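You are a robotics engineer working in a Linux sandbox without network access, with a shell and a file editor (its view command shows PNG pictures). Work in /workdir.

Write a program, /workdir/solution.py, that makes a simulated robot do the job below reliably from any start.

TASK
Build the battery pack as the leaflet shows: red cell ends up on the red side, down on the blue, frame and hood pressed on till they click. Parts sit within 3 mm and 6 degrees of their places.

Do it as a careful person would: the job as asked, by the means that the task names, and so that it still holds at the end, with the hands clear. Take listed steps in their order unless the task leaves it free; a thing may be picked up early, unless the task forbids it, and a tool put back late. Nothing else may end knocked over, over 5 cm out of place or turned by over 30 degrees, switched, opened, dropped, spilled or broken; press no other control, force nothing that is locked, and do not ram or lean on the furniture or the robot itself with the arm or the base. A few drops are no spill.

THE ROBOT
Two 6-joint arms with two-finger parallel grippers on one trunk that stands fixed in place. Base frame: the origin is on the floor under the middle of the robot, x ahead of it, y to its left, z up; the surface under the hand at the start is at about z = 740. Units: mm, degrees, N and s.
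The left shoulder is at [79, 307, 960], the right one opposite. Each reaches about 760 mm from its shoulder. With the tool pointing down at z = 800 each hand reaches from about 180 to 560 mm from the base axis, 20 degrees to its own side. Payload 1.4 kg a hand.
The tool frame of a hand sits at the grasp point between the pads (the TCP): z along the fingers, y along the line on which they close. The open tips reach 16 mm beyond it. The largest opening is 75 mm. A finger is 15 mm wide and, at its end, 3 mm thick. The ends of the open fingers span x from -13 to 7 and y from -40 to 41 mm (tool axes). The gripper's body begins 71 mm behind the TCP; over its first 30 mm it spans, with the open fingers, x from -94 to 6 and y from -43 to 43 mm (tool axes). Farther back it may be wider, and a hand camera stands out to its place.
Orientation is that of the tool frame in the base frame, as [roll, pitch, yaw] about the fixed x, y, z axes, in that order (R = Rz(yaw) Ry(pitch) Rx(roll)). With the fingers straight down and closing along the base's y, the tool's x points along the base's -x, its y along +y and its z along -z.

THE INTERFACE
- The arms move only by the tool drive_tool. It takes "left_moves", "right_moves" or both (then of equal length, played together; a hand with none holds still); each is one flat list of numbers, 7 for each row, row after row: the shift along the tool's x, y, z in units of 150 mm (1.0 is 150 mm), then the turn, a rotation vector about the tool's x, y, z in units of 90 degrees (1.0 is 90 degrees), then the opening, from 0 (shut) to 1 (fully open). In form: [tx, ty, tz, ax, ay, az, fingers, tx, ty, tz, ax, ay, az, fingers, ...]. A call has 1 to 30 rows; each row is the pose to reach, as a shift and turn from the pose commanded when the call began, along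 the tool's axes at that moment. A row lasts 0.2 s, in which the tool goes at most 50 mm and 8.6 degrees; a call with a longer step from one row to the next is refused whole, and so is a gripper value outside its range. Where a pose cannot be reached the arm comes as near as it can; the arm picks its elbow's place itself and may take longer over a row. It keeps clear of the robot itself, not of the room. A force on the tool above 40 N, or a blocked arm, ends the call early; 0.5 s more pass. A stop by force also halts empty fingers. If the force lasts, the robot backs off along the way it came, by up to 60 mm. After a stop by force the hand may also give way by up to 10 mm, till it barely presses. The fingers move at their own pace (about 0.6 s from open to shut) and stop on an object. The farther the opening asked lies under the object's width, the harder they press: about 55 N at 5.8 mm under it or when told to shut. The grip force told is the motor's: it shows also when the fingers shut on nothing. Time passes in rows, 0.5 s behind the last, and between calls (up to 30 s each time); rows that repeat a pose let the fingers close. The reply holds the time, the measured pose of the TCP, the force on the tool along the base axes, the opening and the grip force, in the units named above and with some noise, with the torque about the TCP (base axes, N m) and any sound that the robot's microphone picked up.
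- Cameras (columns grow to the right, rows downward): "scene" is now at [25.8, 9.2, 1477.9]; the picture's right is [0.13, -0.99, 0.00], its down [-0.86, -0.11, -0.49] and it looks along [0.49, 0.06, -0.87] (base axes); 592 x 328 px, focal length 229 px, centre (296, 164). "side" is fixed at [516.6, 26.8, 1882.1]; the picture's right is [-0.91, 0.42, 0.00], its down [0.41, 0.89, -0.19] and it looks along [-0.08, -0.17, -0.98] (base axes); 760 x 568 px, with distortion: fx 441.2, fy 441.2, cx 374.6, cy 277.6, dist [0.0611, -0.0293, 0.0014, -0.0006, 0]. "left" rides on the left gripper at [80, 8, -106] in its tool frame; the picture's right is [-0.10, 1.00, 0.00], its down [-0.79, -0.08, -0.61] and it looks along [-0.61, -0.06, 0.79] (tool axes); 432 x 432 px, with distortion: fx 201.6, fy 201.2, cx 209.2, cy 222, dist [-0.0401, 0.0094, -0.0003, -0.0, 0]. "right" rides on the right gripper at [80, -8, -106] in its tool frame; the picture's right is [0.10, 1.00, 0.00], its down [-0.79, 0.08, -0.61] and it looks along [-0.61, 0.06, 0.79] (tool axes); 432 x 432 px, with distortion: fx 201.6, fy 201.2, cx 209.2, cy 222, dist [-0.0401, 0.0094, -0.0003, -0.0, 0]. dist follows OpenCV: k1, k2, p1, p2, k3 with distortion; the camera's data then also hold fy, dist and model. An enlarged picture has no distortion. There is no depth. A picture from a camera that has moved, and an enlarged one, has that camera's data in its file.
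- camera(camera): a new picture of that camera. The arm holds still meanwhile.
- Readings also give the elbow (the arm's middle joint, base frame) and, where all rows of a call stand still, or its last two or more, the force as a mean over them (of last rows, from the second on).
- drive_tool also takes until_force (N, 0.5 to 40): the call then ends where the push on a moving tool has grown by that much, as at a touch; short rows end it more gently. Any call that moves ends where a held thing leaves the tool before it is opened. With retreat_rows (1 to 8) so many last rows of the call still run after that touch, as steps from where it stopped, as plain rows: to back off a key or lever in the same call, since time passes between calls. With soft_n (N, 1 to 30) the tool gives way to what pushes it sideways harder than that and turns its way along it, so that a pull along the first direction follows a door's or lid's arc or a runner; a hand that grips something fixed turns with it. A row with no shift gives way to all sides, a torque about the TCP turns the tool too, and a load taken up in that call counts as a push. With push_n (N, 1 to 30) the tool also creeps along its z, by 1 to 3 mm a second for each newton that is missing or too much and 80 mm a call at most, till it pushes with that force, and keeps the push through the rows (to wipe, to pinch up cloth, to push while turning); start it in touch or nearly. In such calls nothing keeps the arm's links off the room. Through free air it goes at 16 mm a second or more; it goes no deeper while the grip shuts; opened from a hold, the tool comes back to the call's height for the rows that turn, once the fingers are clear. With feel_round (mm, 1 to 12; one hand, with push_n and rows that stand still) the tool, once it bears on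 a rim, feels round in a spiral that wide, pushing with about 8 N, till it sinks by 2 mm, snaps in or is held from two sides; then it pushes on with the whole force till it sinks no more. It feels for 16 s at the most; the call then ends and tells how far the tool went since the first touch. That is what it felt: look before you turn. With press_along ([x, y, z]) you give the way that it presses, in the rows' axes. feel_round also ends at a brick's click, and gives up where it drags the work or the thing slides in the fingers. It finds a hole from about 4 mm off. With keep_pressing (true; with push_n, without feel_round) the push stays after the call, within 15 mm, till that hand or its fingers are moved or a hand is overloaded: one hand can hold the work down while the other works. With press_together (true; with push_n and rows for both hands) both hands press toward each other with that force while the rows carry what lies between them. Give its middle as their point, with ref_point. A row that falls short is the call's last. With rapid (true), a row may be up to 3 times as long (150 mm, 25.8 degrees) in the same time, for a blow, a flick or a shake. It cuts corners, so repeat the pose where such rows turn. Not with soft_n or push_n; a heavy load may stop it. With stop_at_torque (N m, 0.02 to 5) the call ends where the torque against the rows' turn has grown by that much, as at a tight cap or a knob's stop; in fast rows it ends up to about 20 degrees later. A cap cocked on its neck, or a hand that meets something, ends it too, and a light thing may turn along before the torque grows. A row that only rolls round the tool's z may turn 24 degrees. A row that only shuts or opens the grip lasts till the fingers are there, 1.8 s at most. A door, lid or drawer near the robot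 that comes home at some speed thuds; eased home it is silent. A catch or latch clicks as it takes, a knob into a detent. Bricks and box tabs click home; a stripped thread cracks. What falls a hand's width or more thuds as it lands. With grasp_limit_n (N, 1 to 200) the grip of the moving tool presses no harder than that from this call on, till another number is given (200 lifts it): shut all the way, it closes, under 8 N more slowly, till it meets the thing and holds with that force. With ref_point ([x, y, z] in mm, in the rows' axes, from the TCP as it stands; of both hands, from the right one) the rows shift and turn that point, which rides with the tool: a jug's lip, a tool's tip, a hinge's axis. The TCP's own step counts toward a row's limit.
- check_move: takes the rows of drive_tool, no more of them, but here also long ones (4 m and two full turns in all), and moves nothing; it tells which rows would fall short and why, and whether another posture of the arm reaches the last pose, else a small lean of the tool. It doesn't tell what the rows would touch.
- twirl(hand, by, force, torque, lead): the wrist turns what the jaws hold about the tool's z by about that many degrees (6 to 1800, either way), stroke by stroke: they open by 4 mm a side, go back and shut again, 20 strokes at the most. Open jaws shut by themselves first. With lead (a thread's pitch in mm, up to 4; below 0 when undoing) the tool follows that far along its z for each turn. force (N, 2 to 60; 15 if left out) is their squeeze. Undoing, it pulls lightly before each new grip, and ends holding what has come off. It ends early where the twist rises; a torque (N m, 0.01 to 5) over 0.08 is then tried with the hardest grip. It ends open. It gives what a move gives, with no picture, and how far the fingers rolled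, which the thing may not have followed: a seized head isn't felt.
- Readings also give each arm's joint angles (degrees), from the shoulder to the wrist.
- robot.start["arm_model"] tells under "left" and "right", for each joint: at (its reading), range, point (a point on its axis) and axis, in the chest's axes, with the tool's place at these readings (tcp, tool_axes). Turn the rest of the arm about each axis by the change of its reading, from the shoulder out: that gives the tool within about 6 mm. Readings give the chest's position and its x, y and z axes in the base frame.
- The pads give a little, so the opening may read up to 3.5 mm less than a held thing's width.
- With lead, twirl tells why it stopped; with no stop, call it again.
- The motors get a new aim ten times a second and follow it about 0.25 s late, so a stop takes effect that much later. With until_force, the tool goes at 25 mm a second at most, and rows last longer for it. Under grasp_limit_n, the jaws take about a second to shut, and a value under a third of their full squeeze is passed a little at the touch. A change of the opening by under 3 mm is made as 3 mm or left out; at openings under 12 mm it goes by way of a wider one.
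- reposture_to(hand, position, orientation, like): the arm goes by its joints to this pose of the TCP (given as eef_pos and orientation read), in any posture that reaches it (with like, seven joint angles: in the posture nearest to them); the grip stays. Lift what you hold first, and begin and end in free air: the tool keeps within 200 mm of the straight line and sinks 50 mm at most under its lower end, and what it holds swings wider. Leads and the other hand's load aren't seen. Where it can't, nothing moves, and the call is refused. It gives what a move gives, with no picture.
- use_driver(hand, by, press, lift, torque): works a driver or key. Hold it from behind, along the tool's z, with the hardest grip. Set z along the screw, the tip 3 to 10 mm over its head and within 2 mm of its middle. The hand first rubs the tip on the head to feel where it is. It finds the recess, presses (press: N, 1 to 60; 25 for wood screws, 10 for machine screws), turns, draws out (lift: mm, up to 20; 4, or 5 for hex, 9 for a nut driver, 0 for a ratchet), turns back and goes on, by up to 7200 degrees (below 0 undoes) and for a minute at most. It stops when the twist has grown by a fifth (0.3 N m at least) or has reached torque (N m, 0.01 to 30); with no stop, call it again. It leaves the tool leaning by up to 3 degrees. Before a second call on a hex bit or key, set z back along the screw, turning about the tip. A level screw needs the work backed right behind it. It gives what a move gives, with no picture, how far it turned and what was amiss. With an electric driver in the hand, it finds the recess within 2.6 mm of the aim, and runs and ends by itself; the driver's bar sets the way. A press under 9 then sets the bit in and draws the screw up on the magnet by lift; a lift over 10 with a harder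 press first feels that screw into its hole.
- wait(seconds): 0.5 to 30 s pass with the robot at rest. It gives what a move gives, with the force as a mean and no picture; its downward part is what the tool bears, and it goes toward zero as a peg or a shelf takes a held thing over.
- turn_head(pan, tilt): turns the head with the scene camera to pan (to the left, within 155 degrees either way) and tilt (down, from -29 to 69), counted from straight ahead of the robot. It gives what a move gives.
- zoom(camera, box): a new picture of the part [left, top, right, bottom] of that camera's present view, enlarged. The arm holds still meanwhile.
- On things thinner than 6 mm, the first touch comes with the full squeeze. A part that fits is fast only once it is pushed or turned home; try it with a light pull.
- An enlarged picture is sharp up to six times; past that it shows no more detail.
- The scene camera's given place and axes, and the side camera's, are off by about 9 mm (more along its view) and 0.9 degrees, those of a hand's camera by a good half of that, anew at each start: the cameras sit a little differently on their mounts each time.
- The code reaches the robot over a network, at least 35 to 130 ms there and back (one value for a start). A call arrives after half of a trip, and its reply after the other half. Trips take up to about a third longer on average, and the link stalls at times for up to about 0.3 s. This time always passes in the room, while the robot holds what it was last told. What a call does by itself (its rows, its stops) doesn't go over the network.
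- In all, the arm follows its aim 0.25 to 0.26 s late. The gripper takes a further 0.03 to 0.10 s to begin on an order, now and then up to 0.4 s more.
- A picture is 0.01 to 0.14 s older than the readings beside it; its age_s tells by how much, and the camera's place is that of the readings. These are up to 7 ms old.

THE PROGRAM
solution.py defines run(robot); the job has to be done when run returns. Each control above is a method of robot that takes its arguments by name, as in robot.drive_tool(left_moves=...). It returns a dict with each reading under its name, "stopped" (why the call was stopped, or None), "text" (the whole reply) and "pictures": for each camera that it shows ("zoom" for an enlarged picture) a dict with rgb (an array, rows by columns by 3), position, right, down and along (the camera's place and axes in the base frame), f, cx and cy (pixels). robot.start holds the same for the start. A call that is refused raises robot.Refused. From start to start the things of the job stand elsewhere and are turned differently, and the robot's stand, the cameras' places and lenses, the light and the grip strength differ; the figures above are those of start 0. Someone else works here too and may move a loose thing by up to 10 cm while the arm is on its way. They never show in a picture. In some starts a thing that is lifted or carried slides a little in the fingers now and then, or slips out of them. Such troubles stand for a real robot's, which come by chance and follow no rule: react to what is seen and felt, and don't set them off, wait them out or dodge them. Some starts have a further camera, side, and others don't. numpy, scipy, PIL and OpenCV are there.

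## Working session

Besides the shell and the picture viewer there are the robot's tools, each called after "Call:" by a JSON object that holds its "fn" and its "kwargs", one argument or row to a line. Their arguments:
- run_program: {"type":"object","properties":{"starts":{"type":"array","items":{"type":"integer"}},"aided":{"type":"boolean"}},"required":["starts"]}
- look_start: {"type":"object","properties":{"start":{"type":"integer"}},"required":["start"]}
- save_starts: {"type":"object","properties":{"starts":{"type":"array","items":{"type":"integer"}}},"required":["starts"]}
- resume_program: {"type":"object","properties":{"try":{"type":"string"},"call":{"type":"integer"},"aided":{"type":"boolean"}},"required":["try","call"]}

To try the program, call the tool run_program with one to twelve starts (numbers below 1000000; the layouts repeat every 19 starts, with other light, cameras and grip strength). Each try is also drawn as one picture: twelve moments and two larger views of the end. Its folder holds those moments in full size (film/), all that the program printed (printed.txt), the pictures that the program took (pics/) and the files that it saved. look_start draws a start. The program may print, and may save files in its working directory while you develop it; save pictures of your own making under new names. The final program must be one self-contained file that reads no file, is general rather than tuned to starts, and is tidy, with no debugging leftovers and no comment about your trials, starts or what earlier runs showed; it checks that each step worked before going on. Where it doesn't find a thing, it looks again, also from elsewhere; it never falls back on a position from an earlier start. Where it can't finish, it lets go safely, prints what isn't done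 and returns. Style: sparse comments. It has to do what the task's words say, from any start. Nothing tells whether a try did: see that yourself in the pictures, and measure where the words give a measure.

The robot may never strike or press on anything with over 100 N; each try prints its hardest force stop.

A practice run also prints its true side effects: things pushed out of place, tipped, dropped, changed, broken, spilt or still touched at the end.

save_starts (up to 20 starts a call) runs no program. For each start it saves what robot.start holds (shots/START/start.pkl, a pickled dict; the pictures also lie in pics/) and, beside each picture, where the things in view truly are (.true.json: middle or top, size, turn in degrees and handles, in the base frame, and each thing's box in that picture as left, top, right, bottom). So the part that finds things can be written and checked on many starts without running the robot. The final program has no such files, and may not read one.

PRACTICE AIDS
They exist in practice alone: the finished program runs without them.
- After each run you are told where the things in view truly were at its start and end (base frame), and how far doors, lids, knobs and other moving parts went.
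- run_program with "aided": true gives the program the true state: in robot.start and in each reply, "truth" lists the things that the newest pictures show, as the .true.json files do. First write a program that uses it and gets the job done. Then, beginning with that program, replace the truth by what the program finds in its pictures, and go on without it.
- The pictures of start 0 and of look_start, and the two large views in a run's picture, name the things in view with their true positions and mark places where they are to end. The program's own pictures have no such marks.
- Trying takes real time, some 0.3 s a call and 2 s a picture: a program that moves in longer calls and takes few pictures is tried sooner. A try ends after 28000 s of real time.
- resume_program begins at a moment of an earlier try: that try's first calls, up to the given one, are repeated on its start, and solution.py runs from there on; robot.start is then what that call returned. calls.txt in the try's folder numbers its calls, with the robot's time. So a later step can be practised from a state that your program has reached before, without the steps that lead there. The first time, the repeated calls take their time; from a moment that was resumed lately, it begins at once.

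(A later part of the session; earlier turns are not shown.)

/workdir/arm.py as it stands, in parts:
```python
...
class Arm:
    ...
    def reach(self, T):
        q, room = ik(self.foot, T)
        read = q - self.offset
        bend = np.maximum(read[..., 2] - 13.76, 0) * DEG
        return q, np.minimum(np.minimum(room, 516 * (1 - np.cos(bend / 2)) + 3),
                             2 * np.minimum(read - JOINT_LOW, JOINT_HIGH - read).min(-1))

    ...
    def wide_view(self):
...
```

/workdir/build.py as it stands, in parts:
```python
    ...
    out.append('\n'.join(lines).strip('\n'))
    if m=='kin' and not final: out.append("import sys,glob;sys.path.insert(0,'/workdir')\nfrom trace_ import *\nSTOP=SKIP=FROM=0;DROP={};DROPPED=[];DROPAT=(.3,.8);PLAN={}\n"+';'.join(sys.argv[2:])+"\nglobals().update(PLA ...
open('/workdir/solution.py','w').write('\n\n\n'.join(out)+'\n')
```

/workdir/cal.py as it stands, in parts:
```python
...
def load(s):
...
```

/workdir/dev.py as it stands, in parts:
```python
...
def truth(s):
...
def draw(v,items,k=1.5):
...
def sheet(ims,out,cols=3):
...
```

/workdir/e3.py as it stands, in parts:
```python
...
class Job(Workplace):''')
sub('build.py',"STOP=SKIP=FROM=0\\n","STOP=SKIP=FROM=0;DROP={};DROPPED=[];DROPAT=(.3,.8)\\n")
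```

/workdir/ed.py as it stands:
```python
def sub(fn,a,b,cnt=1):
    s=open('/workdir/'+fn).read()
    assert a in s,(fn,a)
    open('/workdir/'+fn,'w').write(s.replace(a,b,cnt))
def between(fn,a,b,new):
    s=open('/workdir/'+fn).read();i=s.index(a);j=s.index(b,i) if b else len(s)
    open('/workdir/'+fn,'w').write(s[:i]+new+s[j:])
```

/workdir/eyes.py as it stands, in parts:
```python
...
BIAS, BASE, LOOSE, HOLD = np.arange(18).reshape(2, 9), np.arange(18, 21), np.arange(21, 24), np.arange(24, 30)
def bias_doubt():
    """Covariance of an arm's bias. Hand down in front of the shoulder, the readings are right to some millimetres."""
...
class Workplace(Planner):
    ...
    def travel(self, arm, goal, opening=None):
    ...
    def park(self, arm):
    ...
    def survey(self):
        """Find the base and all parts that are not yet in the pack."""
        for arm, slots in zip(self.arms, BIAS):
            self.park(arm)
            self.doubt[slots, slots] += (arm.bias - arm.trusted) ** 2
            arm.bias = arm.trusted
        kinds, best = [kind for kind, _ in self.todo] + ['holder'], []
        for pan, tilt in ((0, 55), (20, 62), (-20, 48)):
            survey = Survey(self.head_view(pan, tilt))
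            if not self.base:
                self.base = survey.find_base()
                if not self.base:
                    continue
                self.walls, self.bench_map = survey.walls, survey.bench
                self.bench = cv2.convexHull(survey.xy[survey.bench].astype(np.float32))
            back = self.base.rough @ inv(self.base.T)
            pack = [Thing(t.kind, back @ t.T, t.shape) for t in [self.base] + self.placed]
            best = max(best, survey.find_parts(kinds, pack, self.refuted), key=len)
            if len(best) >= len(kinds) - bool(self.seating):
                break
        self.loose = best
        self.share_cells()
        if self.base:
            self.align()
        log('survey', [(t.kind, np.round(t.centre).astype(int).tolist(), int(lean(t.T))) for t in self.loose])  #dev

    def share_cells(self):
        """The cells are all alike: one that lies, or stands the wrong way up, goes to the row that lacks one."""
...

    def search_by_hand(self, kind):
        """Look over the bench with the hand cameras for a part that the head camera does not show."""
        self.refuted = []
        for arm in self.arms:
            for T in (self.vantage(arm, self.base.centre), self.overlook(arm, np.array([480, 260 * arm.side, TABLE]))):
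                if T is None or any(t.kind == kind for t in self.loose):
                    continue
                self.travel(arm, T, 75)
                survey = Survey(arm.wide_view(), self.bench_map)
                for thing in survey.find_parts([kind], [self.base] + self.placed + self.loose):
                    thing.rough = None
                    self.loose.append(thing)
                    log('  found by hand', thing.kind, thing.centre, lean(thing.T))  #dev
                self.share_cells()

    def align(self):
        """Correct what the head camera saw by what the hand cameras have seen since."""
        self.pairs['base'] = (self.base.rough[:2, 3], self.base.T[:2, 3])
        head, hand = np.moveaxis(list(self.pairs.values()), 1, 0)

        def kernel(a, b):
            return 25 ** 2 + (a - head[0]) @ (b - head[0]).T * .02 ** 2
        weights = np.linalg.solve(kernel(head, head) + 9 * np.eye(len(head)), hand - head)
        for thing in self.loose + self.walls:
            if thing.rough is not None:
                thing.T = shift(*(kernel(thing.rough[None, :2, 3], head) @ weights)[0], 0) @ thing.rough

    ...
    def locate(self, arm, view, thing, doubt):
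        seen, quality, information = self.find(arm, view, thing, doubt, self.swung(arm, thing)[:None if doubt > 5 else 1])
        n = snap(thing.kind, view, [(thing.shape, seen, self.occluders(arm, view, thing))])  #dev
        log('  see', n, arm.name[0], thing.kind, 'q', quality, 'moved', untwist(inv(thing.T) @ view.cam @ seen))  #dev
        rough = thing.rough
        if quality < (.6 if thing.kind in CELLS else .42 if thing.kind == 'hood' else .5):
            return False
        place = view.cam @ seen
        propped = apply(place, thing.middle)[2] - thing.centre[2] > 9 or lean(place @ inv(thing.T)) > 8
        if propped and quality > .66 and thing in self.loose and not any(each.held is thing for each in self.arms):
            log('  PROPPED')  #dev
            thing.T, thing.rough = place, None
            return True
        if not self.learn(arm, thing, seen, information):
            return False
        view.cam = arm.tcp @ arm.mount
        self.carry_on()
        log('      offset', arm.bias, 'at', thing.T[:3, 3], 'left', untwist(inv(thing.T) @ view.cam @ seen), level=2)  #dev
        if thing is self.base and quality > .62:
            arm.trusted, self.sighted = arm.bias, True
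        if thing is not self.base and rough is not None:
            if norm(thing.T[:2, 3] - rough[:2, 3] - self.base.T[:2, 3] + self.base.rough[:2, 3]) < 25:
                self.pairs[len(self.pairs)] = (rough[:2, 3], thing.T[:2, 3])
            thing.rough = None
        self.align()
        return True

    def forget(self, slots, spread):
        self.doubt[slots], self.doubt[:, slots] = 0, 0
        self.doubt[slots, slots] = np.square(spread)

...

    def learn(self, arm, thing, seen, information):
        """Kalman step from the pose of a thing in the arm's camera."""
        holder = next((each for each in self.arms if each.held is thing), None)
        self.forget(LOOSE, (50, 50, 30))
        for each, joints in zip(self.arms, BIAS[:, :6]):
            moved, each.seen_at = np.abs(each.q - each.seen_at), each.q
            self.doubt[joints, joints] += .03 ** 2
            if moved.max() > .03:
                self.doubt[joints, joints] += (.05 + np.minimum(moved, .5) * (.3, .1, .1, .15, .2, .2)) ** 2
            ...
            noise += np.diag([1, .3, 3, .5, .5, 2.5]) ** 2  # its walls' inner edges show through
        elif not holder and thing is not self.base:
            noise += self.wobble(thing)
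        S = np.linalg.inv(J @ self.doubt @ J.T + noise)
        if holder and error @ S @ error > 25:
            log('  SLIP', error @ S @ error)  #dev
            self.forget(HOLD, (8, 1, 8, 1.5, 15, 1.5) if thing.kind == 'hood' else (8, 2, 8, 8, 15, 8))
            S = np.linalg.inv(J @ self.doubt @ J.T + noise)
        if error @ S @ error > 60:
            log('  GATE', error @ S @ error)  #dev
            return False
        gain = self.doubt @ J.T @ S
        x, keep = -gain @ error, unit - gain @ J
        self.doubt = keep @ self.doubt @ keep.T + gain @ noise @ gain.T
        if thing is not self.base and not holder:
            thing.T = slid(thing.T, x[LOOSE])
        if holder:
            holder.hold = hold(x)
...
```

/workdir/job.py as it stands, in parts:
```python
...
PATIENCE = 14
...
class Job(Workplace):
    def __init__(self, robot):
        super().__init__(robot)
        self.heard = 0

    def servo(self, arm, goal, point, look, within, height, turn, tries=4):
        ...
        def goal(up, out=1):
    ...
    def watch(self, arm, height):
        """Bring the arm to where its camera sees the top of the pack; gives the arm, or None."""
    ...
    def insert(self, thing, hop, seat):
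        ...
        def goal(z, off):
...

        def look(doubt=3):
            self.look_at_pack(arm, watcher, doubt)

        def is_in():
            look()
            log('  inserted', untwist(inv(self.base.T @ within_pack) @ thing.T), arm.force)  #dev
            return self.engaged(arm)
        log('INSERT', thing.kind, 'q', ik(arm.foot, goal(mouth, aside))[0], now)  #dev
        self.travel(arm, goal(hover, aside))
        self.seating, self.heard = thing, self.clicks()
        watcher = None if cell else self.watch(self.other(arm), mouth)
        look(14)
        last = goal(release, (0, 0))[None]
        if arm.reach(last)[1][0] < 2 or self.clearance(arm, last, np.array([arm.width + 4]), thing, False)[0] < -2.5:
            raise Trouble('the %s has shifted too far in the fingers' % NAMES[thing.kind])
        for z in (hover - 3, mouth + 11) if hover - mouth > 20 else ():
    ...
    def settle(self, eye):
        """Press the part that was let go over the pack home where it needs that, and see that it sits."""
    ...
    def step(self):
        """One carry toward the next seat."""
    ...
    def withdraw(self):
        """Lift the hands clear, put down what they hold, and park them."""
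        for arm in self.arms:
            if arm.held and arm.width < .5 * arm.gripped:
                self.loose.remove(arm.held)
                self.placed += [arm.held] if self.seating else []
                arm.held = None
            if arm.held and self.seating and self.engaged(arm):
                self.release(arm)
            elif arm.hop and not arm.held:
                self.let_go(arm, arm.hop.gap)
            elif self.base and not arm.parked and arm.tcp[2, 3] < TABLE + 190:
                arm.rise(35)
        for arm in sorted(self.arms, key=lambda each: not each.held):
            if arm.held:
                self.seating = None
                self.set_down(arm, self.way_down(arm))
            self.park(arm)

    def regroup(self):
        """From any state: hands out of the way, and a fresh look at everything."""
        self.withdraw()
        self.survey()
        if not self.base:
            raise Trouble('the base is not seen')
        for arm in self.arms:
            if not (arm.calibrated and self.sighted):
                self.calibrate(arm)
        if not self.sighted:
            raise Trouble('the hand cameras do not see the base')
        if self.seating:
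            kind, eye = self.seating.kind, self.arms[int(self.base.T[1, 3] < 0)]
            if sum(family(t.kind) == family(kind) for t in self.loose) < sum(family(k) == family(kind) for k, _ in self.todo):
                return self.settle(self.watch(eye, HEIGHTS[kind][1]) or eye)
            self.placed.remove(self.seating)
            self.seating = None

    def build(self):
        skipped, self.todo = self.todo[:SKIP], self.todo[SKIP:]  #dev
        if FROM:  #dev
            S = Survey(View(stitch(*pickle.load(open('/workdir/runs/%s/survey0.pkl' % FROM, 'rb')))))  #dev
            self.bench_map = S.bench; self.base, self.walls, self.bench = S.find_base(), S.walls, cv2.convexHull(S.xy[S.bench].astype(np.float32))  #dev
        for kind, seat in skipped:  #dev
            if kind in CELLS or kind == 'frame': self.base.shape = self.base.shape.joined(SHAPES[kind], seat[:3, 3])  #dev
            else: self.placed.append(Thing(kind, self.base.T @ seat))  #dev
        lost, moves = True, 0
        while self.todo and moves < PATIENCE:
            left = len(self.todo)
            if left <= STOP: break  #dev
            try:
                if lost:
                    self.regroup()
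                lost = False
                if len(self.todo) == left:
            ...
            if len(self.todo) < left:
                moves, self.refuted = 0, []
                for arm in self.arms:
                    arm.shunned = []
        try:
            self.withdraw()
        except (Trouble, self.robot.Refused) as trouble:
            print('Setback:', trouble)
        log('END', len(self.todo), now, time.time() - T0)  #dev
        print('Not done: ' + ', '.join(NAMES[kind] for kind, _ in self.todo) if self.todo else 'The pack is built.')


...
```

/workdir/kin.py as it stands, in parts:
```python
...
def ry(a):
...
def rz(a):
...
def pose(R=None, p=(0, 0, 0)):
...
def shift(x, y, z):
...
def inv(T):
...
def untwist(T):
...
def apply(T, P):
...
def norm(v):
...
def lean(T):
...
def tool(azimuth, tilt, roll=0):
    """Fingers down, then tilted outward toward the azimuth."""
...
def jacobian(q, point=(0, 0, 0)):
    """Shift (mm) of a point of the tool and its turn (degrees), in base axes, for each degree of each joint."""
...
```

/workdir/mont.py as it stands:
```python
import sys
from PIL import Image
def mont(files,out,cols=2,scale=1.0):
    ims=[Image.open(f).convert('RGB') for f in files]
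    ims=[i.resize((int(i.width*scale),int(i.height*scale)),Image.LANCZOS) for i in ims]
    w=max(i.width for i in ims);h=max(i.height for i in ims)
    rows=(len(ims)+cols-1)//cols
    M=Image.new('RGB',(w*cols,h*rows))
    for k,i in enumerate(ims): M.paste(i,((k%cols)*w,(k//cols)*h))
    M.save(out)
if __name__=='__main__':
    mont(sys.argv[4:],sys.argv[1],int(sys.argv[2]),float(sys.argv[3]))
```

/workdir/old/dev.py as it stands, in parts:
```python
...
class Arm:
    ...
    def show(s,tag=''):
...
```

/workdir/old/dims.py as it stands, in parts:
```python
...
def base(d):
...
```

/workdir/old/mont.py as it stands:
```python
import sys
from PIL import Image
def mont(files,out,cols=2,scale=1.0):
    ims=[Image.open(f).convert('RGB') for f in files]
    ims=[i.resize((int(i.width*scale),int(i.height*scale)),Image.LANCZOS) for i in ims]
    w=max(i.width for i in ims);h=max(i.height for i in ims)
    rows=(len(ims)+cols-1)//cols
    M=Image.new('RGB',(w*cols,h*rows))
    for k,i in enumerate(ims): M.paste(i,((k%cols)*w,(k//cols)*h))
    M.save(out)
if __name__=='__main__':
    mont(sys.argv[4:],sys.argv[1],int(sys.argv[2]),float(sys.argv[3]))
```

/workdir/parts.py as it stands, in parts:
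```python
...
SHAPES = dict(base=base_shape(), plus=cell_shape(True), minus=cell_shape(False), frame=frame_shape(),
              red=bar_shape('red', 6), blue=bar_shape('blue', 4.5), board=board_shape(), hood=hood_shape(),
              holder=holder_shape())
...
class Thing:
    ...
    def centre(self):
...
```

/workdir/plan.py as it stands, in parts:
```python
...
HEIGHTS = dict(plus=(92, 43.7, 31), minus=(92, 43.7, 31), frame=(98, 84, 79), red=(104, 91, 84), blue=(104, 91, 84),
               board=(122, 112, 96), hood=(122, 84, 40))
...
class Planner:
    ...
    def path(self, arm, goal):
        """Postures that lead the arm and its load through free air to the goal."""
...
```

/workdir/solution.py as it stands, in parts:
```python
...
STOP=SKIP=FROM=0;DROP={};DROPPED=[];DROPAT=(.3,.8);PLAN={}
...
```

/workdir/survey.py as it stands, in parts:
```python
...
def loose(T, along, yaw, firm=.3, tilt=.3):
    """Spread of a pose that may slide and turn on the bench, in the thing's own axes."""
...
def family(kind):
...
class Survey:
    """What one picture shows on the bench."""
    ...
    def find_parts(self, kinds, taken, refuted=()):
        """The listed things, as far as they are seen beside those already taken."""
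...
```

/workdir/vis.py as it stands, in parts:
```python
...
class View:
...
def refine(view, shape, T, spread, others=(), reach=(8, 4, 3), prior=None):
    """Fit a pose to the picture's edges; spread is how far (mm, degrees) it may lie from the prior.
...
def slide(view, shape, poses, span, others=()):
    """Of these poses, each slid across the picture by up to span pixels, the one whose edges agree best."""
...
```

```bash
cd /workdir && python3 - <<'EOF'
from tp import *
for s in range(19):
    out=[]
    for t in truth(s):
        if t.kind in('base','holder','hood'): continue
        r=lambda p:min(np.hypot(p[0]-60,p[1]-y) for y in(300,-300))
        if r(t.centre)>630:
            e=''
            if t.kind in BARS: e=' stud %.0f ends %.0f %.0f'%(r(apply(t.T,(0,24,0))),r(apply(t.T,(0,49,0))),r(apply(t.T,(0,-49,0))))
            out.append('%s %.0f%s'%(t.kind,r(t.centre),e))
    print(s,out)
EOF
./lg 032_start49 | grep -n "TAKE red\|TROUBLE" | head; grep "offset" runs/032_start49/log.txt | tail -2 | cut -c1-150
```

```text
0 []
1 []
2 []
3 []
4 ['red 644 stud 633 ends 623 668']
5 []
6 []
7 []
8 ['plus 675']
9 []
10 ['plus 710']
11 ['plus 632', 'red 725 stud 748 ends 773 676']
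12 []
13 []
14 []
15 []
16 []
17 []
18 []
334:TAKE red right stage q [8.92 85.41 31.97 6.84 7.35 4.84] cost 61.77 [638.8]
341:TROUBLE the red bus bar is not where it was [661.5]
343:TAKE red right stage q [8.94 88.67 25.24 10.33 7.36 4.84] cost 96.34 [677.1]
345:TROUBLE a pose is out of the reach of the right arm [698.4]
348:TAKE red right stage q [8.82 83.91 35.13 5.12 6.6 4.32] cost 69.00 [729.6]
352:TROUBLE a pose is out of the reach of the right arm [736.7]
355:TAKE red right stage q [8.8 83.49 36. 4.69 6.64 4.35] cost 74.23 [767.5]
364:TROUBLE the red bus bar is not where it was [783.2]
366:TAKE red right stage q [9.02 88.75 25.06 10.42 7.43 4.89] cost 114.26 [798.5]
368:TROUBLE a pose is out of the reach of the right arm [820.4]
      offset [  0.2    0.41  -0.02  -5.78   0.93   0.35 -25.5   -4.87   5.17] at [ 800.9  -208.65  740.  ] left [ 0.03  0.11 -0.01  0.2  -0.12 -0.01]
      offset [  0.17   0.44   0.1   -5.93   0.69   0.19 -25.37  -4.85   5.05] at [ 797.98 -208.65  740.  ] left [-0.16 -0.1   0.09  0.07  0.3   0.01]
```

```bash
cd /workdir && V="LAG" ./lg 032_start49 "TAKE red" | head -60; grep -n "^mount" runs/032_start49/log.txt; grep "^survey" runs/032_start49/log.txt | cut -c1-60 | head -8;  grep "^survey" runs/032_start49/log.txt | grep -o "'red', [^)]*" | head
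```

```text
TAKE red right stage q [8.92 85.41 31.97 6.84 7.35 4.84] cost 61.77 [638.8]
 mv l dq [111.99 -51.89 15.39 46.34 -20.47 -19.65] err [0.03 -0.32 0.92 -0.52 0.02 -0.11] lag [0.16 -0.23 -0.56 0.9 -0.29 -0.07]
 mv r dq [-5.71 25.8 -29.66 -2.47 19.39 15.01] err [0.32 0.62 -1.47 0.2 0.12 0.12] lag [-0.36 0.12 0.99 -0.77 0.21 0.06]
 mv r dq [-0.49 -0.47 1.24 0.58 -0.13 -0.09] err [0.19 -0.75 1.77 -0.39 -0.21 -0.03] lag [-0.23 0.13 -1.53 0.69 -0.18 -0.35]
 see 207 r red q 0.74 moved [-0.9 7.84 0.6 0.37 -0.88 0.07]
 offset [0.19 0.44 0.09 -6.18 0.58 0.44 -25.36 -4.9 5.04] at [793.1 -211.93 740. ] left [0.11 0.17 -0.03 0.28 -0.73 -0.02]
 mv r dq [-0.18 11.14 -17.86 5.99 0.23 -0.15] err [0.08 2.02 0.75 0.78 -0.11 -0.21] lag [-0.13 -1.28 -1.23 -0.48 0.45 -0.18]
 see 208 r red q 0.30 moved [-3.4 -0.26 0.41 0.48 -0.67 -0.04]
 see 209 r red q 0.56 moved [8.91 -11.46 -7.09 -2.1 -1.36 0.29]
 offset [0.21 0.21 -0.18 -6.63 0.52 0.63 -25.44 -5.1 5.18] at [785.17 -219.67 740. ] left [0.29 -0.22 -0.17 -1.17 -1.03 -0.08]
 servo [1.78 -8.15 26.19] 2.60
 mv r dq [-0.81 -10.46 17.39 -9.59 -0.67 -0.55] err [0.18 -3.81 1.48 -2.74 -0.42 -0.15] lag [-0.22 3.19 -1.24 2.16 0.02 -0.23]
 see 210 r red q 0.03 moved [1.05 0.42 -0.32 -0.34 -0.06 -0.33]
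 see 211 r red q 0.02 moved [-3.29 -6.93 7. 0.9 0.1 23.75]
TROUBLE the red bus bar is not where it was [661.5]
 mv r dq [0. -2.86 -2.25 5.11 0. 0. ] err [0.05 0.69 -1.16 0.27 -0.03 -0.04] lag [-0.09 -1.31 0.68 0.03 0.05 -0.19]
 mv r dq [-93.45 -85.7 47.42 64.19 -5.87 -4.03] err [0.38 -0.29 -0.02 -0.28 -0.04 -0.02] lag [-0.42 -0.33 0.27 0.58 -0.36 -0.36]
survey [('holder', [482, 189], 0), ('board', [495, -60], 0), ('red', [790, -212], 0), ('hood', [509, -414], 89)]
TAKE red right stage q [8.94 88.67 25.24 10.33 7.36 4.84] cost 96.34 [677.1]
 mv r dq [93.59 92.38 -52.22 -61.16 7.26 5.16] err [0.03 -0.66 1.38 -1.82 0.1 -0.01] lag [0.14 1.4 -1.86 1.24 0.24 0.19]
 mv r dq [-0. 1.58 -2.07 2.79 -0.13 0.02] err [0.05 1.25 -1.9 1.16 -0.04 -0.03] lag [-0.02 -0.51 1.42 -0.77 -0.34 0.03]
 see 212 r red q 0.71 moved [-5.48 13.61 0.87 0.38 0.54 0.57]
 offset [0.18 0.42 0.08 -6.08 0.69 0.19 -25.38 -4.8 5.02] at [802.49 -207.68 740. ] left [-0.21 0.02 -0.01 0.2 0.37 0.01]
TROUBLE a pose is out of the reach of the right arm [698.4]
 mv r dq [0.03 -10.05 12.42 -2.36 0.02 0.01] err [-0.07 1.27 0.38 0.25 -0.13 -0.08] lag [0.03 -1.8 -0.13 -0.82 -0.23 0.09]
 mv r dq [-93.91 -83.8 39.49 62.87 -7.33 -4.63] err [0.09 -0.25 -0.15 0.02 -0.05 -0.06] lag [-0.24 -0.27 0.4 0.36 -0.33 -0.32]
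survey [('holder', [482, 189], 0), ('board', [495, -60], 0), ('red', [794, -211], 0), ('hood', [511, -413], 89)]
 mv r dq [93.11 55.62 -18.48 -16.57 0.39 1.03] err [-0.12 0.33 -0.48 -0.13 0.07 -0.09] lag [0.29 0.41 -0. -0.44 0.26 0.27]
 see 213 r red q 0.73 moved [-0.58 -8.61 -3.07 0.6 1.22 0.79]
 offset [0.24 0.27 -0.06 -6.01 1.04 0.31 -25.41 -5.16 5.15] at [783.54 -212.74 740. ] left [-0.18 1.93 -1.15 0.68 0.84 -0.02]
TAKE red right stage q [8.82 83.91 35.13 5.12 6.6 4.32] cost 69.00 [729.6]
 mv r dq [0.68 32.47 -23.99 -49.01 5.84 3.32] err [-0.02 0.26 -1.25 0.43 -0.11 -0.04] lag [0.22 0.38 1.54 -0.97 0.42 0.26]
 see 214 r red q 0.74 moved [-0.78 6.07 2.65 0.26 0.41 -0.61]
 offset [0.23 0.44 -0.02 -5.97 1.1 0.14 -25.5 -5.12 5.21] at [788.52 -212.44 740. ] left [0.03 -0.03 0.03 0.01 0.2 0. ]
 mv r dq [0.14 5.74 -6.12 0.73 0.62 0.6 ] err [-0.01 0.08 -0.02 0.44 -0.17 -0.19] lag [0.22 0.48 -0.32 -0.06 0.52 0.41]
 see 215 r red q 0.72 moved [-2.54 8.44 0.3 0.19 -0.39 0.02]
 offset [0.23 0.43 0. -5.91 1.04 0.27 -25.55 -5.14 5.21] at [796.58 -209.6 740. ] left [0.05 0.05 0.01 0.11 -0.26 -0.01]
 servo [9.98 2.64 2.48] 0.61
TROUBLE a pose is out of the reach of the right arm [736.7]
 mv r dq [-0. -3.9 -0.04 3.94 -0. -0. ] err [0.18 -0.09 1.06 -0.84 0.3 0.19] lag [0.03 -0.36 -1.39 1.09 0.09 0.09]
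 mv r dq [-94.09 -90.26 49.54 60.82 -7.23 -4.84] err [-0.22 -0.04 0.21 -0.34 -0.28 -0.29] lag [0.04 -0.42 0.46 0.59 -0.09 -0.07]
survey [('holder', [482, 189], 0), ('board', [495, -60], 0), ('red', [791, -211], 0), ('hood', [510, -414], 89)]
 mv r dq [93.42 60.02 -24.81 -14.75 0.95 1.31] err [-0.02 -0.26 0.36 -1.07 0.32 0.1 ] lag [0.22 0.8 -0.69 0.41 0.08 0.18]
 see 216 r red q 0.73 moved [-0.97 -6.8 -1.8 0.52 0.8 0.83]
 offset [0.21 0.32 -0.03 -6. 1.04 0.37 -25.37 -4.99 5.13] at [782.85 -213. 740. ] left [-0.09 1.29 -0.75 0.51 0.43 -0.02]
TAKE red right stage q [8.8 83.49 36. 4.69 6.64 4.35] cost 74.23 [767.5]
 mv r dq [0.62 28.02 -18.16 -49.76 5.65 3.13] err [0.05 -0.92 2.41 -1.36 -0.01 0.03] lag [0.16 1.54 -1.8 1.02 0.31 0.22]
 mv r dq [0.02 0.9 -2.42 1.39 0.06 0.01] err [-0.05 0.46 -0.81 0.49 -0.09 -0.04] lag [0.11 0.16 0.37 -0.14 0.39 0.07]
 see 217 r red q 0.71 moved [-1.02 6.92 2.01 0.31 0.34 -0.51]
 offset [0.21 0.42 0.01 -5.91 1.08 0.23 -25.44 -4.96 5.17] at [788.73 -212.36 740. ] left [0.03 0.01 0.02 0.08 0.17 0. ]
 mv r dq [0.16 6.11 -7.6 1.16 0.53 0.5 ] err [-0.01 -0.25 -0.24 0.54 -0.23 -0.05] lag [0.22 0.73 0.04 -0.34 0.59 0.3 ]
 see 218 r red q 0.51 moved [-1.99 6.56 -0.81 0.47 0.01 -0.14]
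 offset [0.2 0.29 0.03 -5.71 1.06 0.24 -25.45 -4.95 5.15] at [794.74 -210.37 740. ] left [0. 0.24 -0.1 0.38 0.01 -0. ]
 servo [6.23 1.56 -3.86] 0.38
 mv r dq [0.15 7.9 -15.22 7.21 0.46 0.19] err [0.04 -0.73 6.92 -2.39 0.15 -0.14] lag [0.18 1.29 -7.04 2.05 0.28 0.4 ]
 see 219 r red q 0.09 moved [-2.43 -0.26 2.13 0.29 -0.25 -0.35]
 see 220 r red q 0.57 moved [-6.22 -11.8 1.03 0.62 -1.65 1.05]
 offset [0.17 0.28 0.09 -5.56 0.79 0.53 -25.39 -4.99 5.13] at [782.25 -203.26 740. ] left [0.51 0.03 0.05 0.39 -1.29 -0.12]
 servo [4.5 8.38 36.18] 4.14
 mv r dq [0.55 -10.31 15.75 -9.48 -0.39 -0.5 ] err [-0.09 -1.45 0.5 -0.2 -0.01 -0.15] lag [0.31 1.01 0.1 -0.14 -0.28 -0.12]
4:mount left [ 2.47 -2.78 -1.71  0.59 -0.39  0.05] 0.75
21:mount right [ 0.34  0.46  2.46  0.3  -0.18  0.28] 0.73
survey [('blue', [384, -365], 0), ('board', [492, -83], 0), 
survey [('holder', [482, 189], 0), ('board', [495, -60], 0),
survey [('holder', [482, 189], 0), ('board', [495, -60], 0),
survey [('holder', [482, 189], 0), ('board', [495, -60], 0),
survey [('holder', [482, 189], 0), ('board', [495, -60], 0),
survey [('holder', [482, 189], 0), ('board', [495, -60], 0),
survey [('holder', [482, 189], 0), ('board', [495, -60], 0),
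survey [('holder', [482, 189], 0), ('board', [495, -60], 0),
'red', [784, -235], 0
'red', [790, -212], 0
'red', [794, -211], 0
'red', [791, -211], 0
'red', [790, -212], 0
'red', [791, -211], 0
'red', [790, -212], 0
'red', [789, -212], 0
'red', [791, -212], 0
'red', [790, -212], 0
```

```bash
cd /workdir && ls runs/032_start49/s | grep "^2[01]" | head -20; python3 mont.py /tmp/m.png 3 0.8 runs/032_start49/s/213_* runs/032_start49/s/214_* runs/032_start49/s/215_* runs/032_start49/s/212_* runs/032_start49/s/218_* runs/032_start49/s/209_*
```

```text
200_blue.jpg
201_base.jpg
202_blue.jpg
203_base.jpg
204_blue.jpg
205_base.jpg
206_seated.jpg
207_red.jpg
208_red.jpg
209_red.jpg
210_red.jpg
211_red.jpg
212_red.jpg
213_red.jpg
214_red.jpg
215_red.jpg
216_red.jpg
217_red.jpg
218_red.jpg
219_red.jpg
```

View /tmp/m.png

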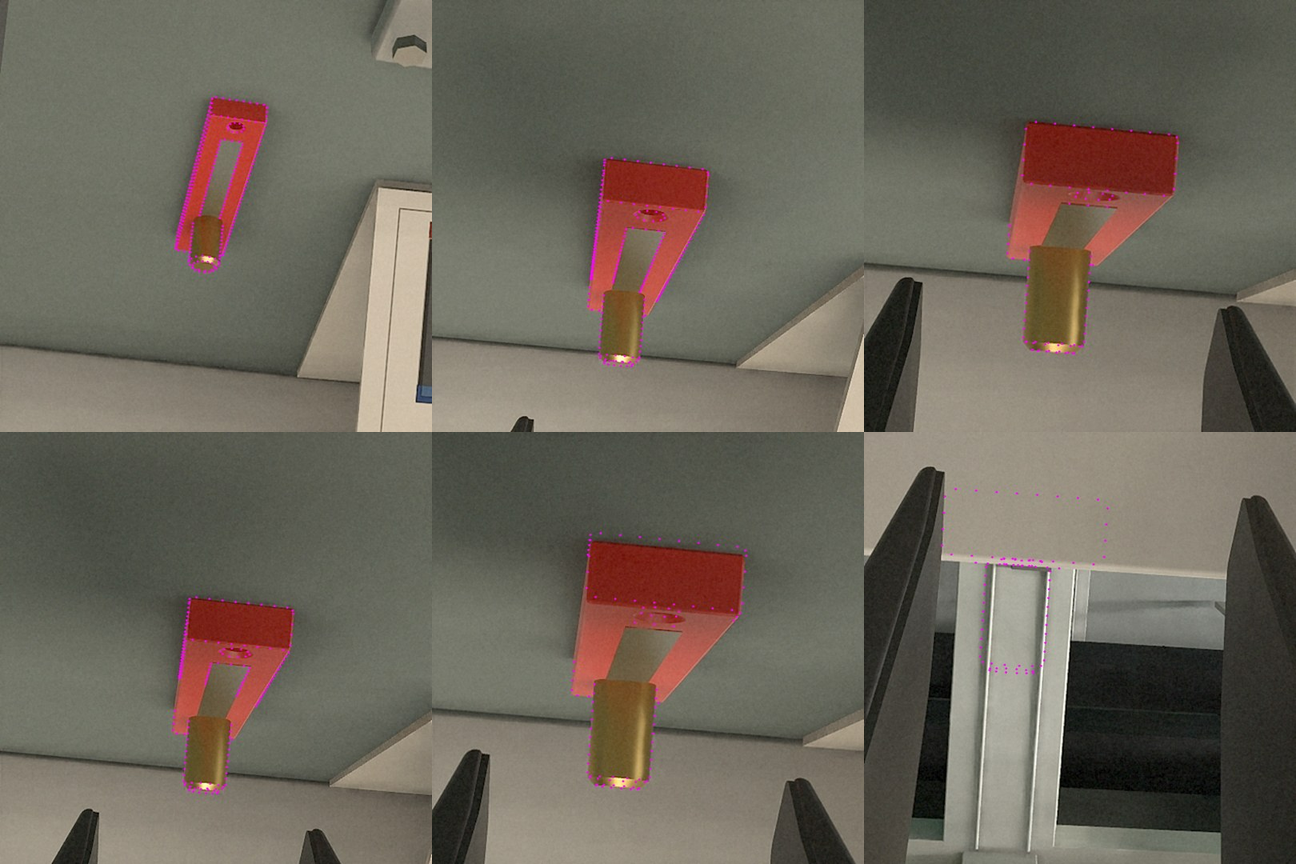

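```bash
cd /workdir && ls runs/032_start49/pics | wc -l; ls runs/032_start49/pics | tail -3; grep -n "zoom" runs/032_start49/calls.txt | awk -F'[ :]+' '{print}' | sed -n '/ 73[0-9]\.\| 72[0-9]\./p' | cut -c1-200 | head -20; head -3 runs/032_start49/calls.txt | cut -c1-200
```

```text
544
619_zoom.png
624_zoom.json
624_zoom.png
400:400 729.6 s zoom
402:402 734.0 s zoom
404:404 736.8 s zoom
1 1.5 s reposture_to
2 3.4 s reposture_to
3 4.7 s turn_head
```

```bash
cd /workdir && ls runs/032_start49/pics | grep "^40[0-9]"; python3 - <<'EOF'
from parts import *
from dev import *
ims=[]
for n in (400,402,404):
    j=json.load(open(f'runs/032_start49/pics/{n}_zoom.json'));im=np.array(Image.open(f'runs/032_start49/pics/{n}_zoom.png').convert('RGB'))
    print(n,{k:np.round(v,3).tolist() for k,v in j.items() if k in('position','along','f','cx','cy')})
    v=View(dict(j,rgb=im));best=None
    for dx in range(-30,31,6):
      for dz in range(-24,25,6):
        T=inv(v.cam)@pose(rz(-83+0),(785+dx,-212,740+dz))
        T=slide(v,SHAPES['red'],[T],150);T,q,_=refine(v,SHAPES['red'],T,(20,20,20,6,6,6),reach=(12,9,6,4,3,3))
        if not best or q>best[0]: best=(q,T)
    print(best[0],untwist(v.cam@best[1]),best[1][:3,3]);ims.append(draw(v,[(SHAPES['red'],best[1])],1.1))
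sheet(ims,'/tmp/m.png')
EOF
```

```text
401_zoom.json
401_zoom.png
403_zoom.json
403_zoom.png
404_zoom.json
404_zoom.png
407_zoom.json
407_zoom.png
408_zoom.json
408_zoom.pngTraceback (most recent call last):
  File "<stdin>", line 5, in <module>
FileNotFoundError: [Errno 2] No such file or directory: 'runs/032_start49/pics/400_zoom.json'
```

```bash
cd /workdir && sed -n 396,412p runs/032_start49/calls.txt; cat > /tmp/f.py <<'EOF'
import sys;sys.path.insert(0,'/workdir')
from parts import *
from dev import *
ims=[]
for n in (401,403,404):
    j=json.load(open(f'runs/032_start49/pics/{n}_zoom.json'));im=np.array(Image.open(f'runs/032_start49/pics/{n}_zoom.png').convert('RGB'))
    print(n,{k:np.round(v,3).tolist() for k,v in j.items() if k in('position','along','f','cx','cy')})
    v=View(dict(j,rgb=im));best=None
    if j['position'][2]>1200: continue
    for dx in range(-30,31,10):
      for dz in range(-30,25,10):
        T=inv(v.cam)@pose(rz(-83+0)@ry(0),(785+dx,-212,740+dz))
        T=slide(v,SHAPES['red'],[T],150);T,q,_=refine(v,SHAPES['red'],T,(20,20,20,6,6,6),reach=(12,9,6,4,3,3))
        if not best or q>best[0]: best=(q,T)
    print(best[0],untwist(v.cam@best[1]),best[1][:3,3]);ims.append(draw(v,[(SHAPES['red'],best[1])],1.1))
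sheet(ims,'/tmp/m.png')
EOF
python3 /tmp/f.py
```

```text
396 715.0 s zoom
397 715.0 s zoom
398 727.2 s drive_tool
399 729.6 s drive_tool
400 729.6 s zoom
401 733.9 s drive_tool
402 734.0 s zoom
403 736.7 s drive_tool
404 736.8 s zoom
405 740.1 s drive_tool
406 746.7 s drive_tool
407 750.8 s drive_tool
408 751.9 s turn_head
409 752.0 s camera
410 752.1 s zoom
411 752.1 s zoom
412 752.2 s zoom
401 {'position': [602.6, -220.2, 788.3], 'along': [0.996, 0.078, -0.048], 'f': 802.7, 'cx': 207.9, 'cy': 488.4}
0.4113058311193923 [ 758.56 -227.31  746.05   -8.56    7.25  -88.45] [-16.19 -36.34 156.76]
403 {'position': [600.0, -222.7, 741.9], 'along': [0.992, 0.078, -0.103], 'f': 1140.2, 'cx': 219.3, 'cy': 187.9}
0.7727214600596174 [ 763.61 -198.62  752.02   -1.41   -2.9   -83.2 ] [  8.48  28.02 163.07]
404 {'position': [599.0, -222.7, 741.1], 'along': [0.991, 0.078, -0.109], 'f': 1140.2, 'cx': 219.8, 'cy': 187.9}
0.7585230756418331 [ 764.79 -198.4   748.73   -2.22   -2.27  -83.12] [  8.65  26.81 165.35]
```

```bash
cd /workdir && python3 - <<'EOF'
import json,glob
for f in sorted(glob.glob('runs/032_start49/pics/*.json')):
    n=int(f.split('/')[-1][:3]);j=json.load(open(f))
    if 345<n<450 and j['position'][2]<1200: print(n,j['position'],j['along'],j['f'])
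EOF
```

```text
347 [442.8, -381.0, 906.0] [-0.0746, 0.6693, -0.7392] 599.2
354 [443.5, -380.3, 890.5] [-0.0752, 0.6644, -0.7436] 660.1
357 [301.6, -264.2, 806.1] [0.9746, -0.1953, -0.1098] 489.7
359 [303.4, -264.7, 784.0] [0.9733, -0.2025, -0.1081] 626.2
361 [305.0, -266.8, 761.7] [0.9726, -0.208, -0.1032] 618.9
363 [304.6, -265.4, 761.3] [0.9739, -0.1997, -0.1071] 623.1
367 [305.0, -264.2, 805.2] [0.9755, -0.1931, -0.1053] 599.5
372 [489.0, 105.1, 958.5] [0.523, -0.8505, -0.0564] 489.7
373 [537.2, -194.9, 867.5] [0.8252, 0.5543, -0.1086] 331.9
374 [489.0, 105.1, 958.4] [0.5231, -0.8504, -0.0567] 429.1
376 [538.0, -193.6, 864.0] [0.8206, 0.5629, -0.0982] 347.7
377 [488.9, 105.1, 958.2] [0.5229, -0.8505, -0.057] 448.1
379 [537.5, -192.6, 860.3] [0.814, 0.5715, -0.1041] 347.6
380 [488.8, 105.0, 958.1] [0.5227, -0.8506, -0.0573] 456.4
382 [537.9, -193.1, 858.0] [0.8163, 0.5671, -0.1101] 347.6
383 [488.8, 105.0, 958.0] [0.5226, -0.8507, -0.0575] 460.6
386 [538.0, -193.2, 858.0] [0.8164, 0.567, -0.1098] 347.7
387 [488.7, 105.0, 957.8] [0.5225, -0.8507, -0.0579] 460.1
391 [537.2, -193.7, 850.7] [0.8184, 0.5626, -0.1164] 347.7
392 [488.6, 104.9, 957.5] [0.522, -0.8509, -0.0585] 473.3
395 [488.9, 104.5, 957.2] [0.5217, -0.8511, -0.0589] 466.9
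401 [602.6, -220.2, 788.3] [0.9958, 0.0784, -0.048] 802.7
403 [600.0, -222.7, 741.9] [0.9916, 0.0779, -0.1029] 1140.2
404 [599.0, -222.7, 741.1] [0.991, 0.0777, -0.1091] 1140.2
407 [616.5, -226.3, 790.9] [0.9953, 0.0903, 0.0338] 831.8
408 [613.2, -227.0, 786.3] [0.9958, 0.0901, 0.0159] 724.0
427 [609.1, -220.7, 786.2] [0.9962, 0.0744, -0.0453] 793.9
445 [417.6, -256.8, 982.4] [0.718, 0.1563, -0.6783] 1137.7
447 [606.3, -223.0, 790.9] [0.9954, 0.0923, -0.0279] 729.2
449 [607.7, -221.2, 764.7] [0.9956, 0.0832, -0.0433] 1135.1
```

```bash
cd /workdir && sed -i 's/for n in (401,403,404)/for n in (445,447,449)/' /tmp/f.py && python3 /tmp/f.py
```

```text
445 {'position': [417.6, -256.8, 982.4], 'along': [0.718, 0.156, -0.678], 'f': 1137.7, 'cx': 293.9, 'cy': 81.5}
0.7300127016447615 [ 769.12 -210.01  706.5    -3.13    4.39  -89.14] [-29.51  36.62 446.84]
447 {'position': [606.3, -223.0, 790.9], 'along': [0.995, 0.092, -0.028], 'f': 729.2, 'cx': 191.0, 'cy': 514.1}
0.36792160170004434 [ 750.68 -226.96  749.42   -8.85    8.23  -87.24] [-14.15 -38.76 144.5 ]
449 {'position': [607.7, -221.2, 764.7], 'along': [0.996, 0.083, -0.043], 'f': 1135.1, 'cx': 197.2, 'cy': 430.0}
0.4108157158807938 [ 803.57 -199.75  715.07   -2.27    3.46  -81.92] [  8.44 -40.49 198.94]
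```

View /tmp/m.png

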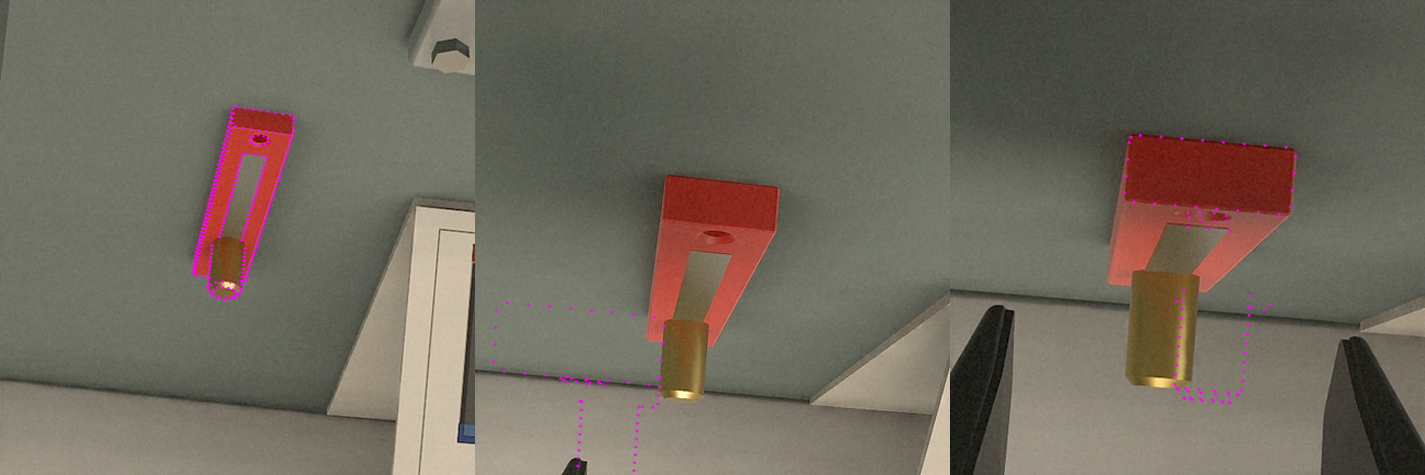

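```bash
cd /workdir && cat > /tmp/f.py <<'EOF'
import sys;sys.path.insert(0,'/workdir')
from parts import *
from dev import *
ims=[]
for n in (401,427,447,449):
    j=json.load(open(f'runs/032_start49/pics/{n}_zoom.json'));im=np.array(Image.open(f'runs/032_start49/pics/{n}_zoom.png').convert('RGB'))
    v=View(dict(j,rgb=im));res=[]
    c=v.cam[:3,3]
    for dx in range(-15,30,5):
      for dz in (-45,-35,-25,-15):
        T=inv(v.cam)@shift(*c)@pose(ry(5))@shift(*-c)@pose(rz(-84),(795+dx,-208,760+dz))
        T=slide(v,SHAPES['red'],[T],100);T,q,I=refine(v,SHAPES['red'],T,(20,20,20,6,6,6),reach=(9,6,4,3,3));res.append((q,T,I))
    res.sort(key=lambda r:-r[0]);q,T,I=res[0]
    print(n,c,'q %.2f'%q,untwist(v.cam@T),'end',apply(v.cam@T,(0,-49.5,4)),'sd',np.sqrt(np.diag(np.linalg.inv(I))));ims.append(draw(v,[(SHAPES['red'],T)],1.1))
sheet(ims[2:],'/tmp/m.png',2)
EOF
python3 /tmp/f.py
```

```text
401 [ 602.6 -220.2  788.3] q 0.65 [ 796.46 -210.92  714.81   -5.82    3.11  -89.51] end [ 747.6  -211.08  723.7 ] sd [0.08 0.78 0.17 0.23 0.41 0.1 ]
427 [ 609.1 -220.7  786.2] q 0.49 [ 816.34 -196.8   708.15   -4.41    7.14  -81.13] end [ 768.37 -204.47  718.44] sd [0.17 2.72 0.42 0.4  0.62 0.23]
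447 [ 606.3 -223.   790.9] q 0.75 [ 791.87 -208.68  715.45   -4.23    4.    -89.19] end [ 742.95 -209.3   723.97] sd [0.06 0.69 0.17 0.17 0.38 0.08]
449 [ 607.7 -221.2  764.7] q 0.61 [ 803.81 -207.54  713.98   -4.24    3.63  -85.88] end [ 754.98 -210.98  722.34] sd [0.23 1.49 0.14 0.2  0.54 0.5 ]
```

View /tmp/m.png

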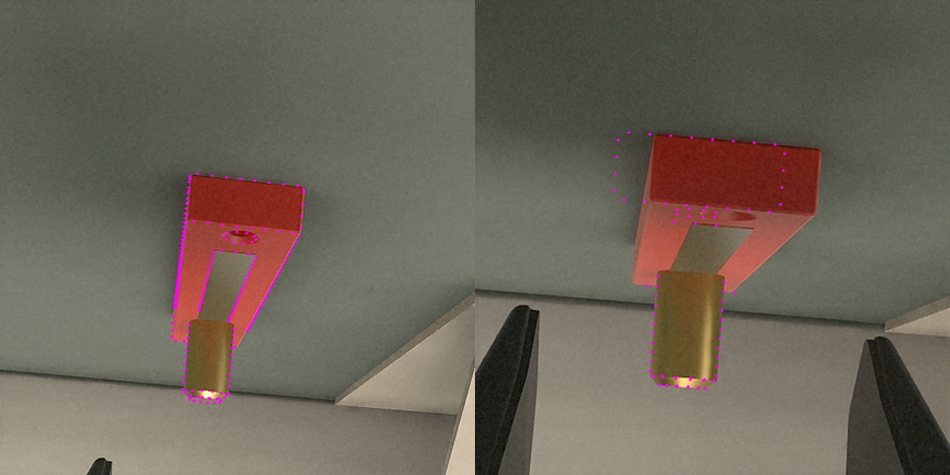

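```bash
cd /workdir && python3 - <<'EOF'
from ed import *
sub('eyes.py',"""        for arm, slots in zip(self.arms, BIAS):
            self.park(arm)
            self.doubt[slots, slots] += (arm.bias - arm.trusted) ** 2
            arm.bias = arm.trusted
        kinds""","""        for arm in self.arms:
            self.park(arm)
            self.distrust(arm)
        kinds""")
between('eyes.py',"    def search_by_hand(","    def align(",'''    def missing(self, kind):
        """Whether the bench shows fewer parts of this sort than the pack still needs."""
        return sum(family(t.kind) == family(kind) for t in self.loose) < sum(family(k) == family(kind) for k, _ in self.todo)

    def search_by_hand(self, kind):
        """Look over the bench with the hand cameras for a part that the head camera does not show."""
        self.refuted = []
        for arm in self.arms:
            for azimuth in (-40 * arm.side, 10 * arm.side):
                if self.missing(kind):
                    self.travel(arm, pose(tool(azimuth, 0), arm.origin + rz(azimuth) @ (350, 0, -10)), 75)
                    survey = Survey(arm.wide_view(), self.bench_map)
                    for thing in survey.find_parts([kind], [self.base] + self.placed + self.loose + self.walls):
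                        thing.rough = None
                        self.loose.append(thing)
                        log('  found by hand', thing.kind, thing.centre, lean(thing.T), thing.note)  #dev
                    self.share_cells()

''')
between('eyes.py',"        place = view.cam @ seen\n","        view.cam = arm.tcp @ arm.mount\n",'''        place, sharp = view.cam @ seen, quality > .66
        if sharp and thing in self.loose and not any(each.held is thing for each in self.arms):
            propped = apply(place, thing.middle)[2] - thing.centre[2] > 9 or lean(place @ inv(thing.T)) > 8
            if propped or not self.learn(arm, thing, seen, information, 25):
                log('  PROPPED')  #dev
                thing.T, thing.rough = place, None
                return True
        elif not self.learn(arm, thing, seen, information):
            if not (sharp and thing is self.base and doubt > 5):
                return False
            self.distrust(arm, bias_doubt())
            if not self.learn(arm, thing, seen, information):
                return False
''')
sub('eyes.py',"    def forget(self, slots, spread):",'''    def distrust(self, arm, more=0):
        """Fall back on the bias that the last good look at the base gave."""
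        slots = BIAS[self.arms.index(arm)]
        log('  distrust', arm.name, arm.bias - arm.trusted, np.any(more))  #dev
        self.doubt[np.ix_(slots, slots)] += np.diag(arm.bias - arm.trusted) ** 2 + more
        arm.bias = arm.trusted

    def forget(self, slots, spread):''')
sub('eyes.py',"def learn(self, arm, thing, seen, information):","def learn(self, arm, thing, seen, information, gate=60):")
sub('eyes.py',"""        if error @ S @ error > 60:
""","""        log('      chi', error @ S @ error, level=2)  #dev
        if error @ S @ error > gate:
""")
sub('job.py',"""        log('INSERT', thing.kind""","""        drift = arm.bias - arm.trusted
        if norm(jacobian(arm.reach(goal(hover, aside))[0])[:3] @ drift[:6] + drift[6:]) > 10:
            self.distrust(arm)
        log('INSERT', thing.kind""")
between('job.py',"            kind, eye = self.seating.kind","            self.placed.remove(self.seating)",'''            kind, eye = self.seating.kind, self.arms[int(self.base.T[1, 3] < 0) ^ self.setbacks % 2]
            if self.missing(kind) and self.setbacks == 3:
                self.search_by_hand(kind)
            if self.missing(kind):
                return self.settle(self.watch(eye, HEIGHTS[kind][1]) or eye)
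''')
sub('job.py',"        self.heard = 0\n","        self.heard, self.setbacks = 0, 0\n")
between('job.py',"        lost, moves = True, 0","        log('END'",'''        if ONLY: self.todo = [s for s in self.todo if s[0] in ONLY]  #dev
        lost, moves = True, 0
        while self.todo and moves < PATIENCE:
            left = len(self.todo)
            if left <= STOP: break  #dev
            try:
                if lost:
                    self.regroup()
                lost = False
                if len(self.todo) == left:
                    self.step()
                if ONLY: break  #dev
            except Exception as trouble:
                print('Setback:', trouble)
                log('TROUBLE', trouble, now, '' if isinstance(trouble, Trouble) else traceback.format_exc())  #dev
                lost, self.setbacks = True, self.setbacks + 1
                for arm in self.arms:
                    arm.shunned += [] if arm.parked else [arm.tcp]
                if ONLY and self.setbacks > 4: break  #dev
            moves += 1
            if len(self.todo) < left:
                moves, self.setbacks, self.refuted = 0, 0, []
                for arm in self.arms:
                    arm.shunned = []
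        for _ in range(3):
            try:
                self.withdraw()
                break
            except Exception as trouble:
                print('Setback:', trouble)
''')
sub('build.py',"STOP=SKIP=FROM=0;","import traceback;STOP=SKIP=FROM=ONLY=HIDE=0;")
sub('eyes.py',"        self.loose = best\n","        self.loose = best\n        if HIDE: self.loose = [t for t in best if t.kind not in HIDE]  #dev\n")
sub('lg',"offset\\|","offset\\|  chi \\|")
EOF
grep -n "seating" job.py | head -30; sed -n '/def regroup/,/def build/p' job.py
```

```text
186:        self.seating, self.heard = thing, self.clicks()
259:        thing, seat = self.seating, self.todo[0][1]
268:                self.seating = None
317:                self.placed += [arm.held] if self.seating else []
319:            if arm.held and self.seating and self.engaged(arm):
327:                self.seating = None
342:        if self.seating:
343:            kind, eye = self.seating.kind, self.arms[int(self.base.T[1, 3] < 0) ^ self.setbacks % 2]
348:            self.placed.remove(self.seating)
349:            self.seating = None
    def regroup(self):
        """From any state: hands out of the way, and a fresh look at everything."""
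        self.withdraw()
        self.survey()
        if not self.base:
            raise Trouble('the base is not seen')
        for arm in self.arms:
            if not (arm.calibrated and self.sighted):
                self.calibrate(arm)
        if not self.sighted:
            raise Trouble('the hand cameras do not see the base')
        if self.seating:
            kind, eye = self.seating.kind, self.arms[int(self.base.T[1, 3] < 0) ^ self.setbacks % 2]
            if self.missing(kind) and self.setbacks == 3:
                self.search_by_hand(kind)
            if self.missing(kind):
                return self.settle(self.watch(eye, HEIGHTS[kind][1]) or eye)
            self.placed.remove(self.seating)
            self.seating = None

    def build(self):
```

```bash
cd /workdir && python3 - <<'EOF'
from ed import *
sub('job.py',"self.arms[int(self.base.T[1, 3] < 0) ^ self.setbacks % 2]","self.arms[((self.base.T[1, 3] > 0) + self.setbacks) % 2]")
sub('job.py',"self.todo = [s for s in self.todo if s[0] in ONLY]","self.todo.sort(key=lambda s: s[0] not in ONLY)")
EOF
python3 build.py dev "PLAN={**{s:dict(ONLY=('red',)) for s in (68,87,106,125)},55:dict(HIDE=('minus',),STOP=10),56:dict(HIDE=('board',),ONLY=('board',)),57:dict(HIDE=('blue',),ONLY=('blue',))}" && python3 -c "import ast;ast.parse(open('solution.py').read())"; grep -n "drive_tool\|zoom" runs/034_start52/calls.txt | awk '$2>640 && $2<665' | head -12;  grep -n "drive_tool\|turn_head" runs/034_start54/calls.txt | tail -n +1 | awk '$2>0' | grep -B2 turn_head | sed -n 1,16p
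```

```text
352:352 640.9 s drive_tool
353:353 641.0 s zoom
354:354 645.6 s drive_tool
355:355 647.8 s drive_tool
356:356 649.3 s drive_tool
357:357 652.5 s drive_tool
358:358 656.9 s drive_tool
359:359 660.9 s drive_tool
362:362 662.1 s zoom
363:363 662.2 s zoom
364:364 662.3 s zoom
365:365 662.4 s zoom
3:3 4.8 s turn_head
--
246:246 433.4 s drive_tool
247:247 436.0 s drive_tool
248:248 437.2 s turn_head
--
332:332 592.2 s drive_tool
333:333 594.2 s drive_tool
334:334 595.3 s turn_head
--
395:395 717.9 s drive_tool
396:396 719.3 s drive_tool
397:397 720.4 s turn_head
408:408 728.5 s turn_head
423:423 737.3 s turn_head
--
```

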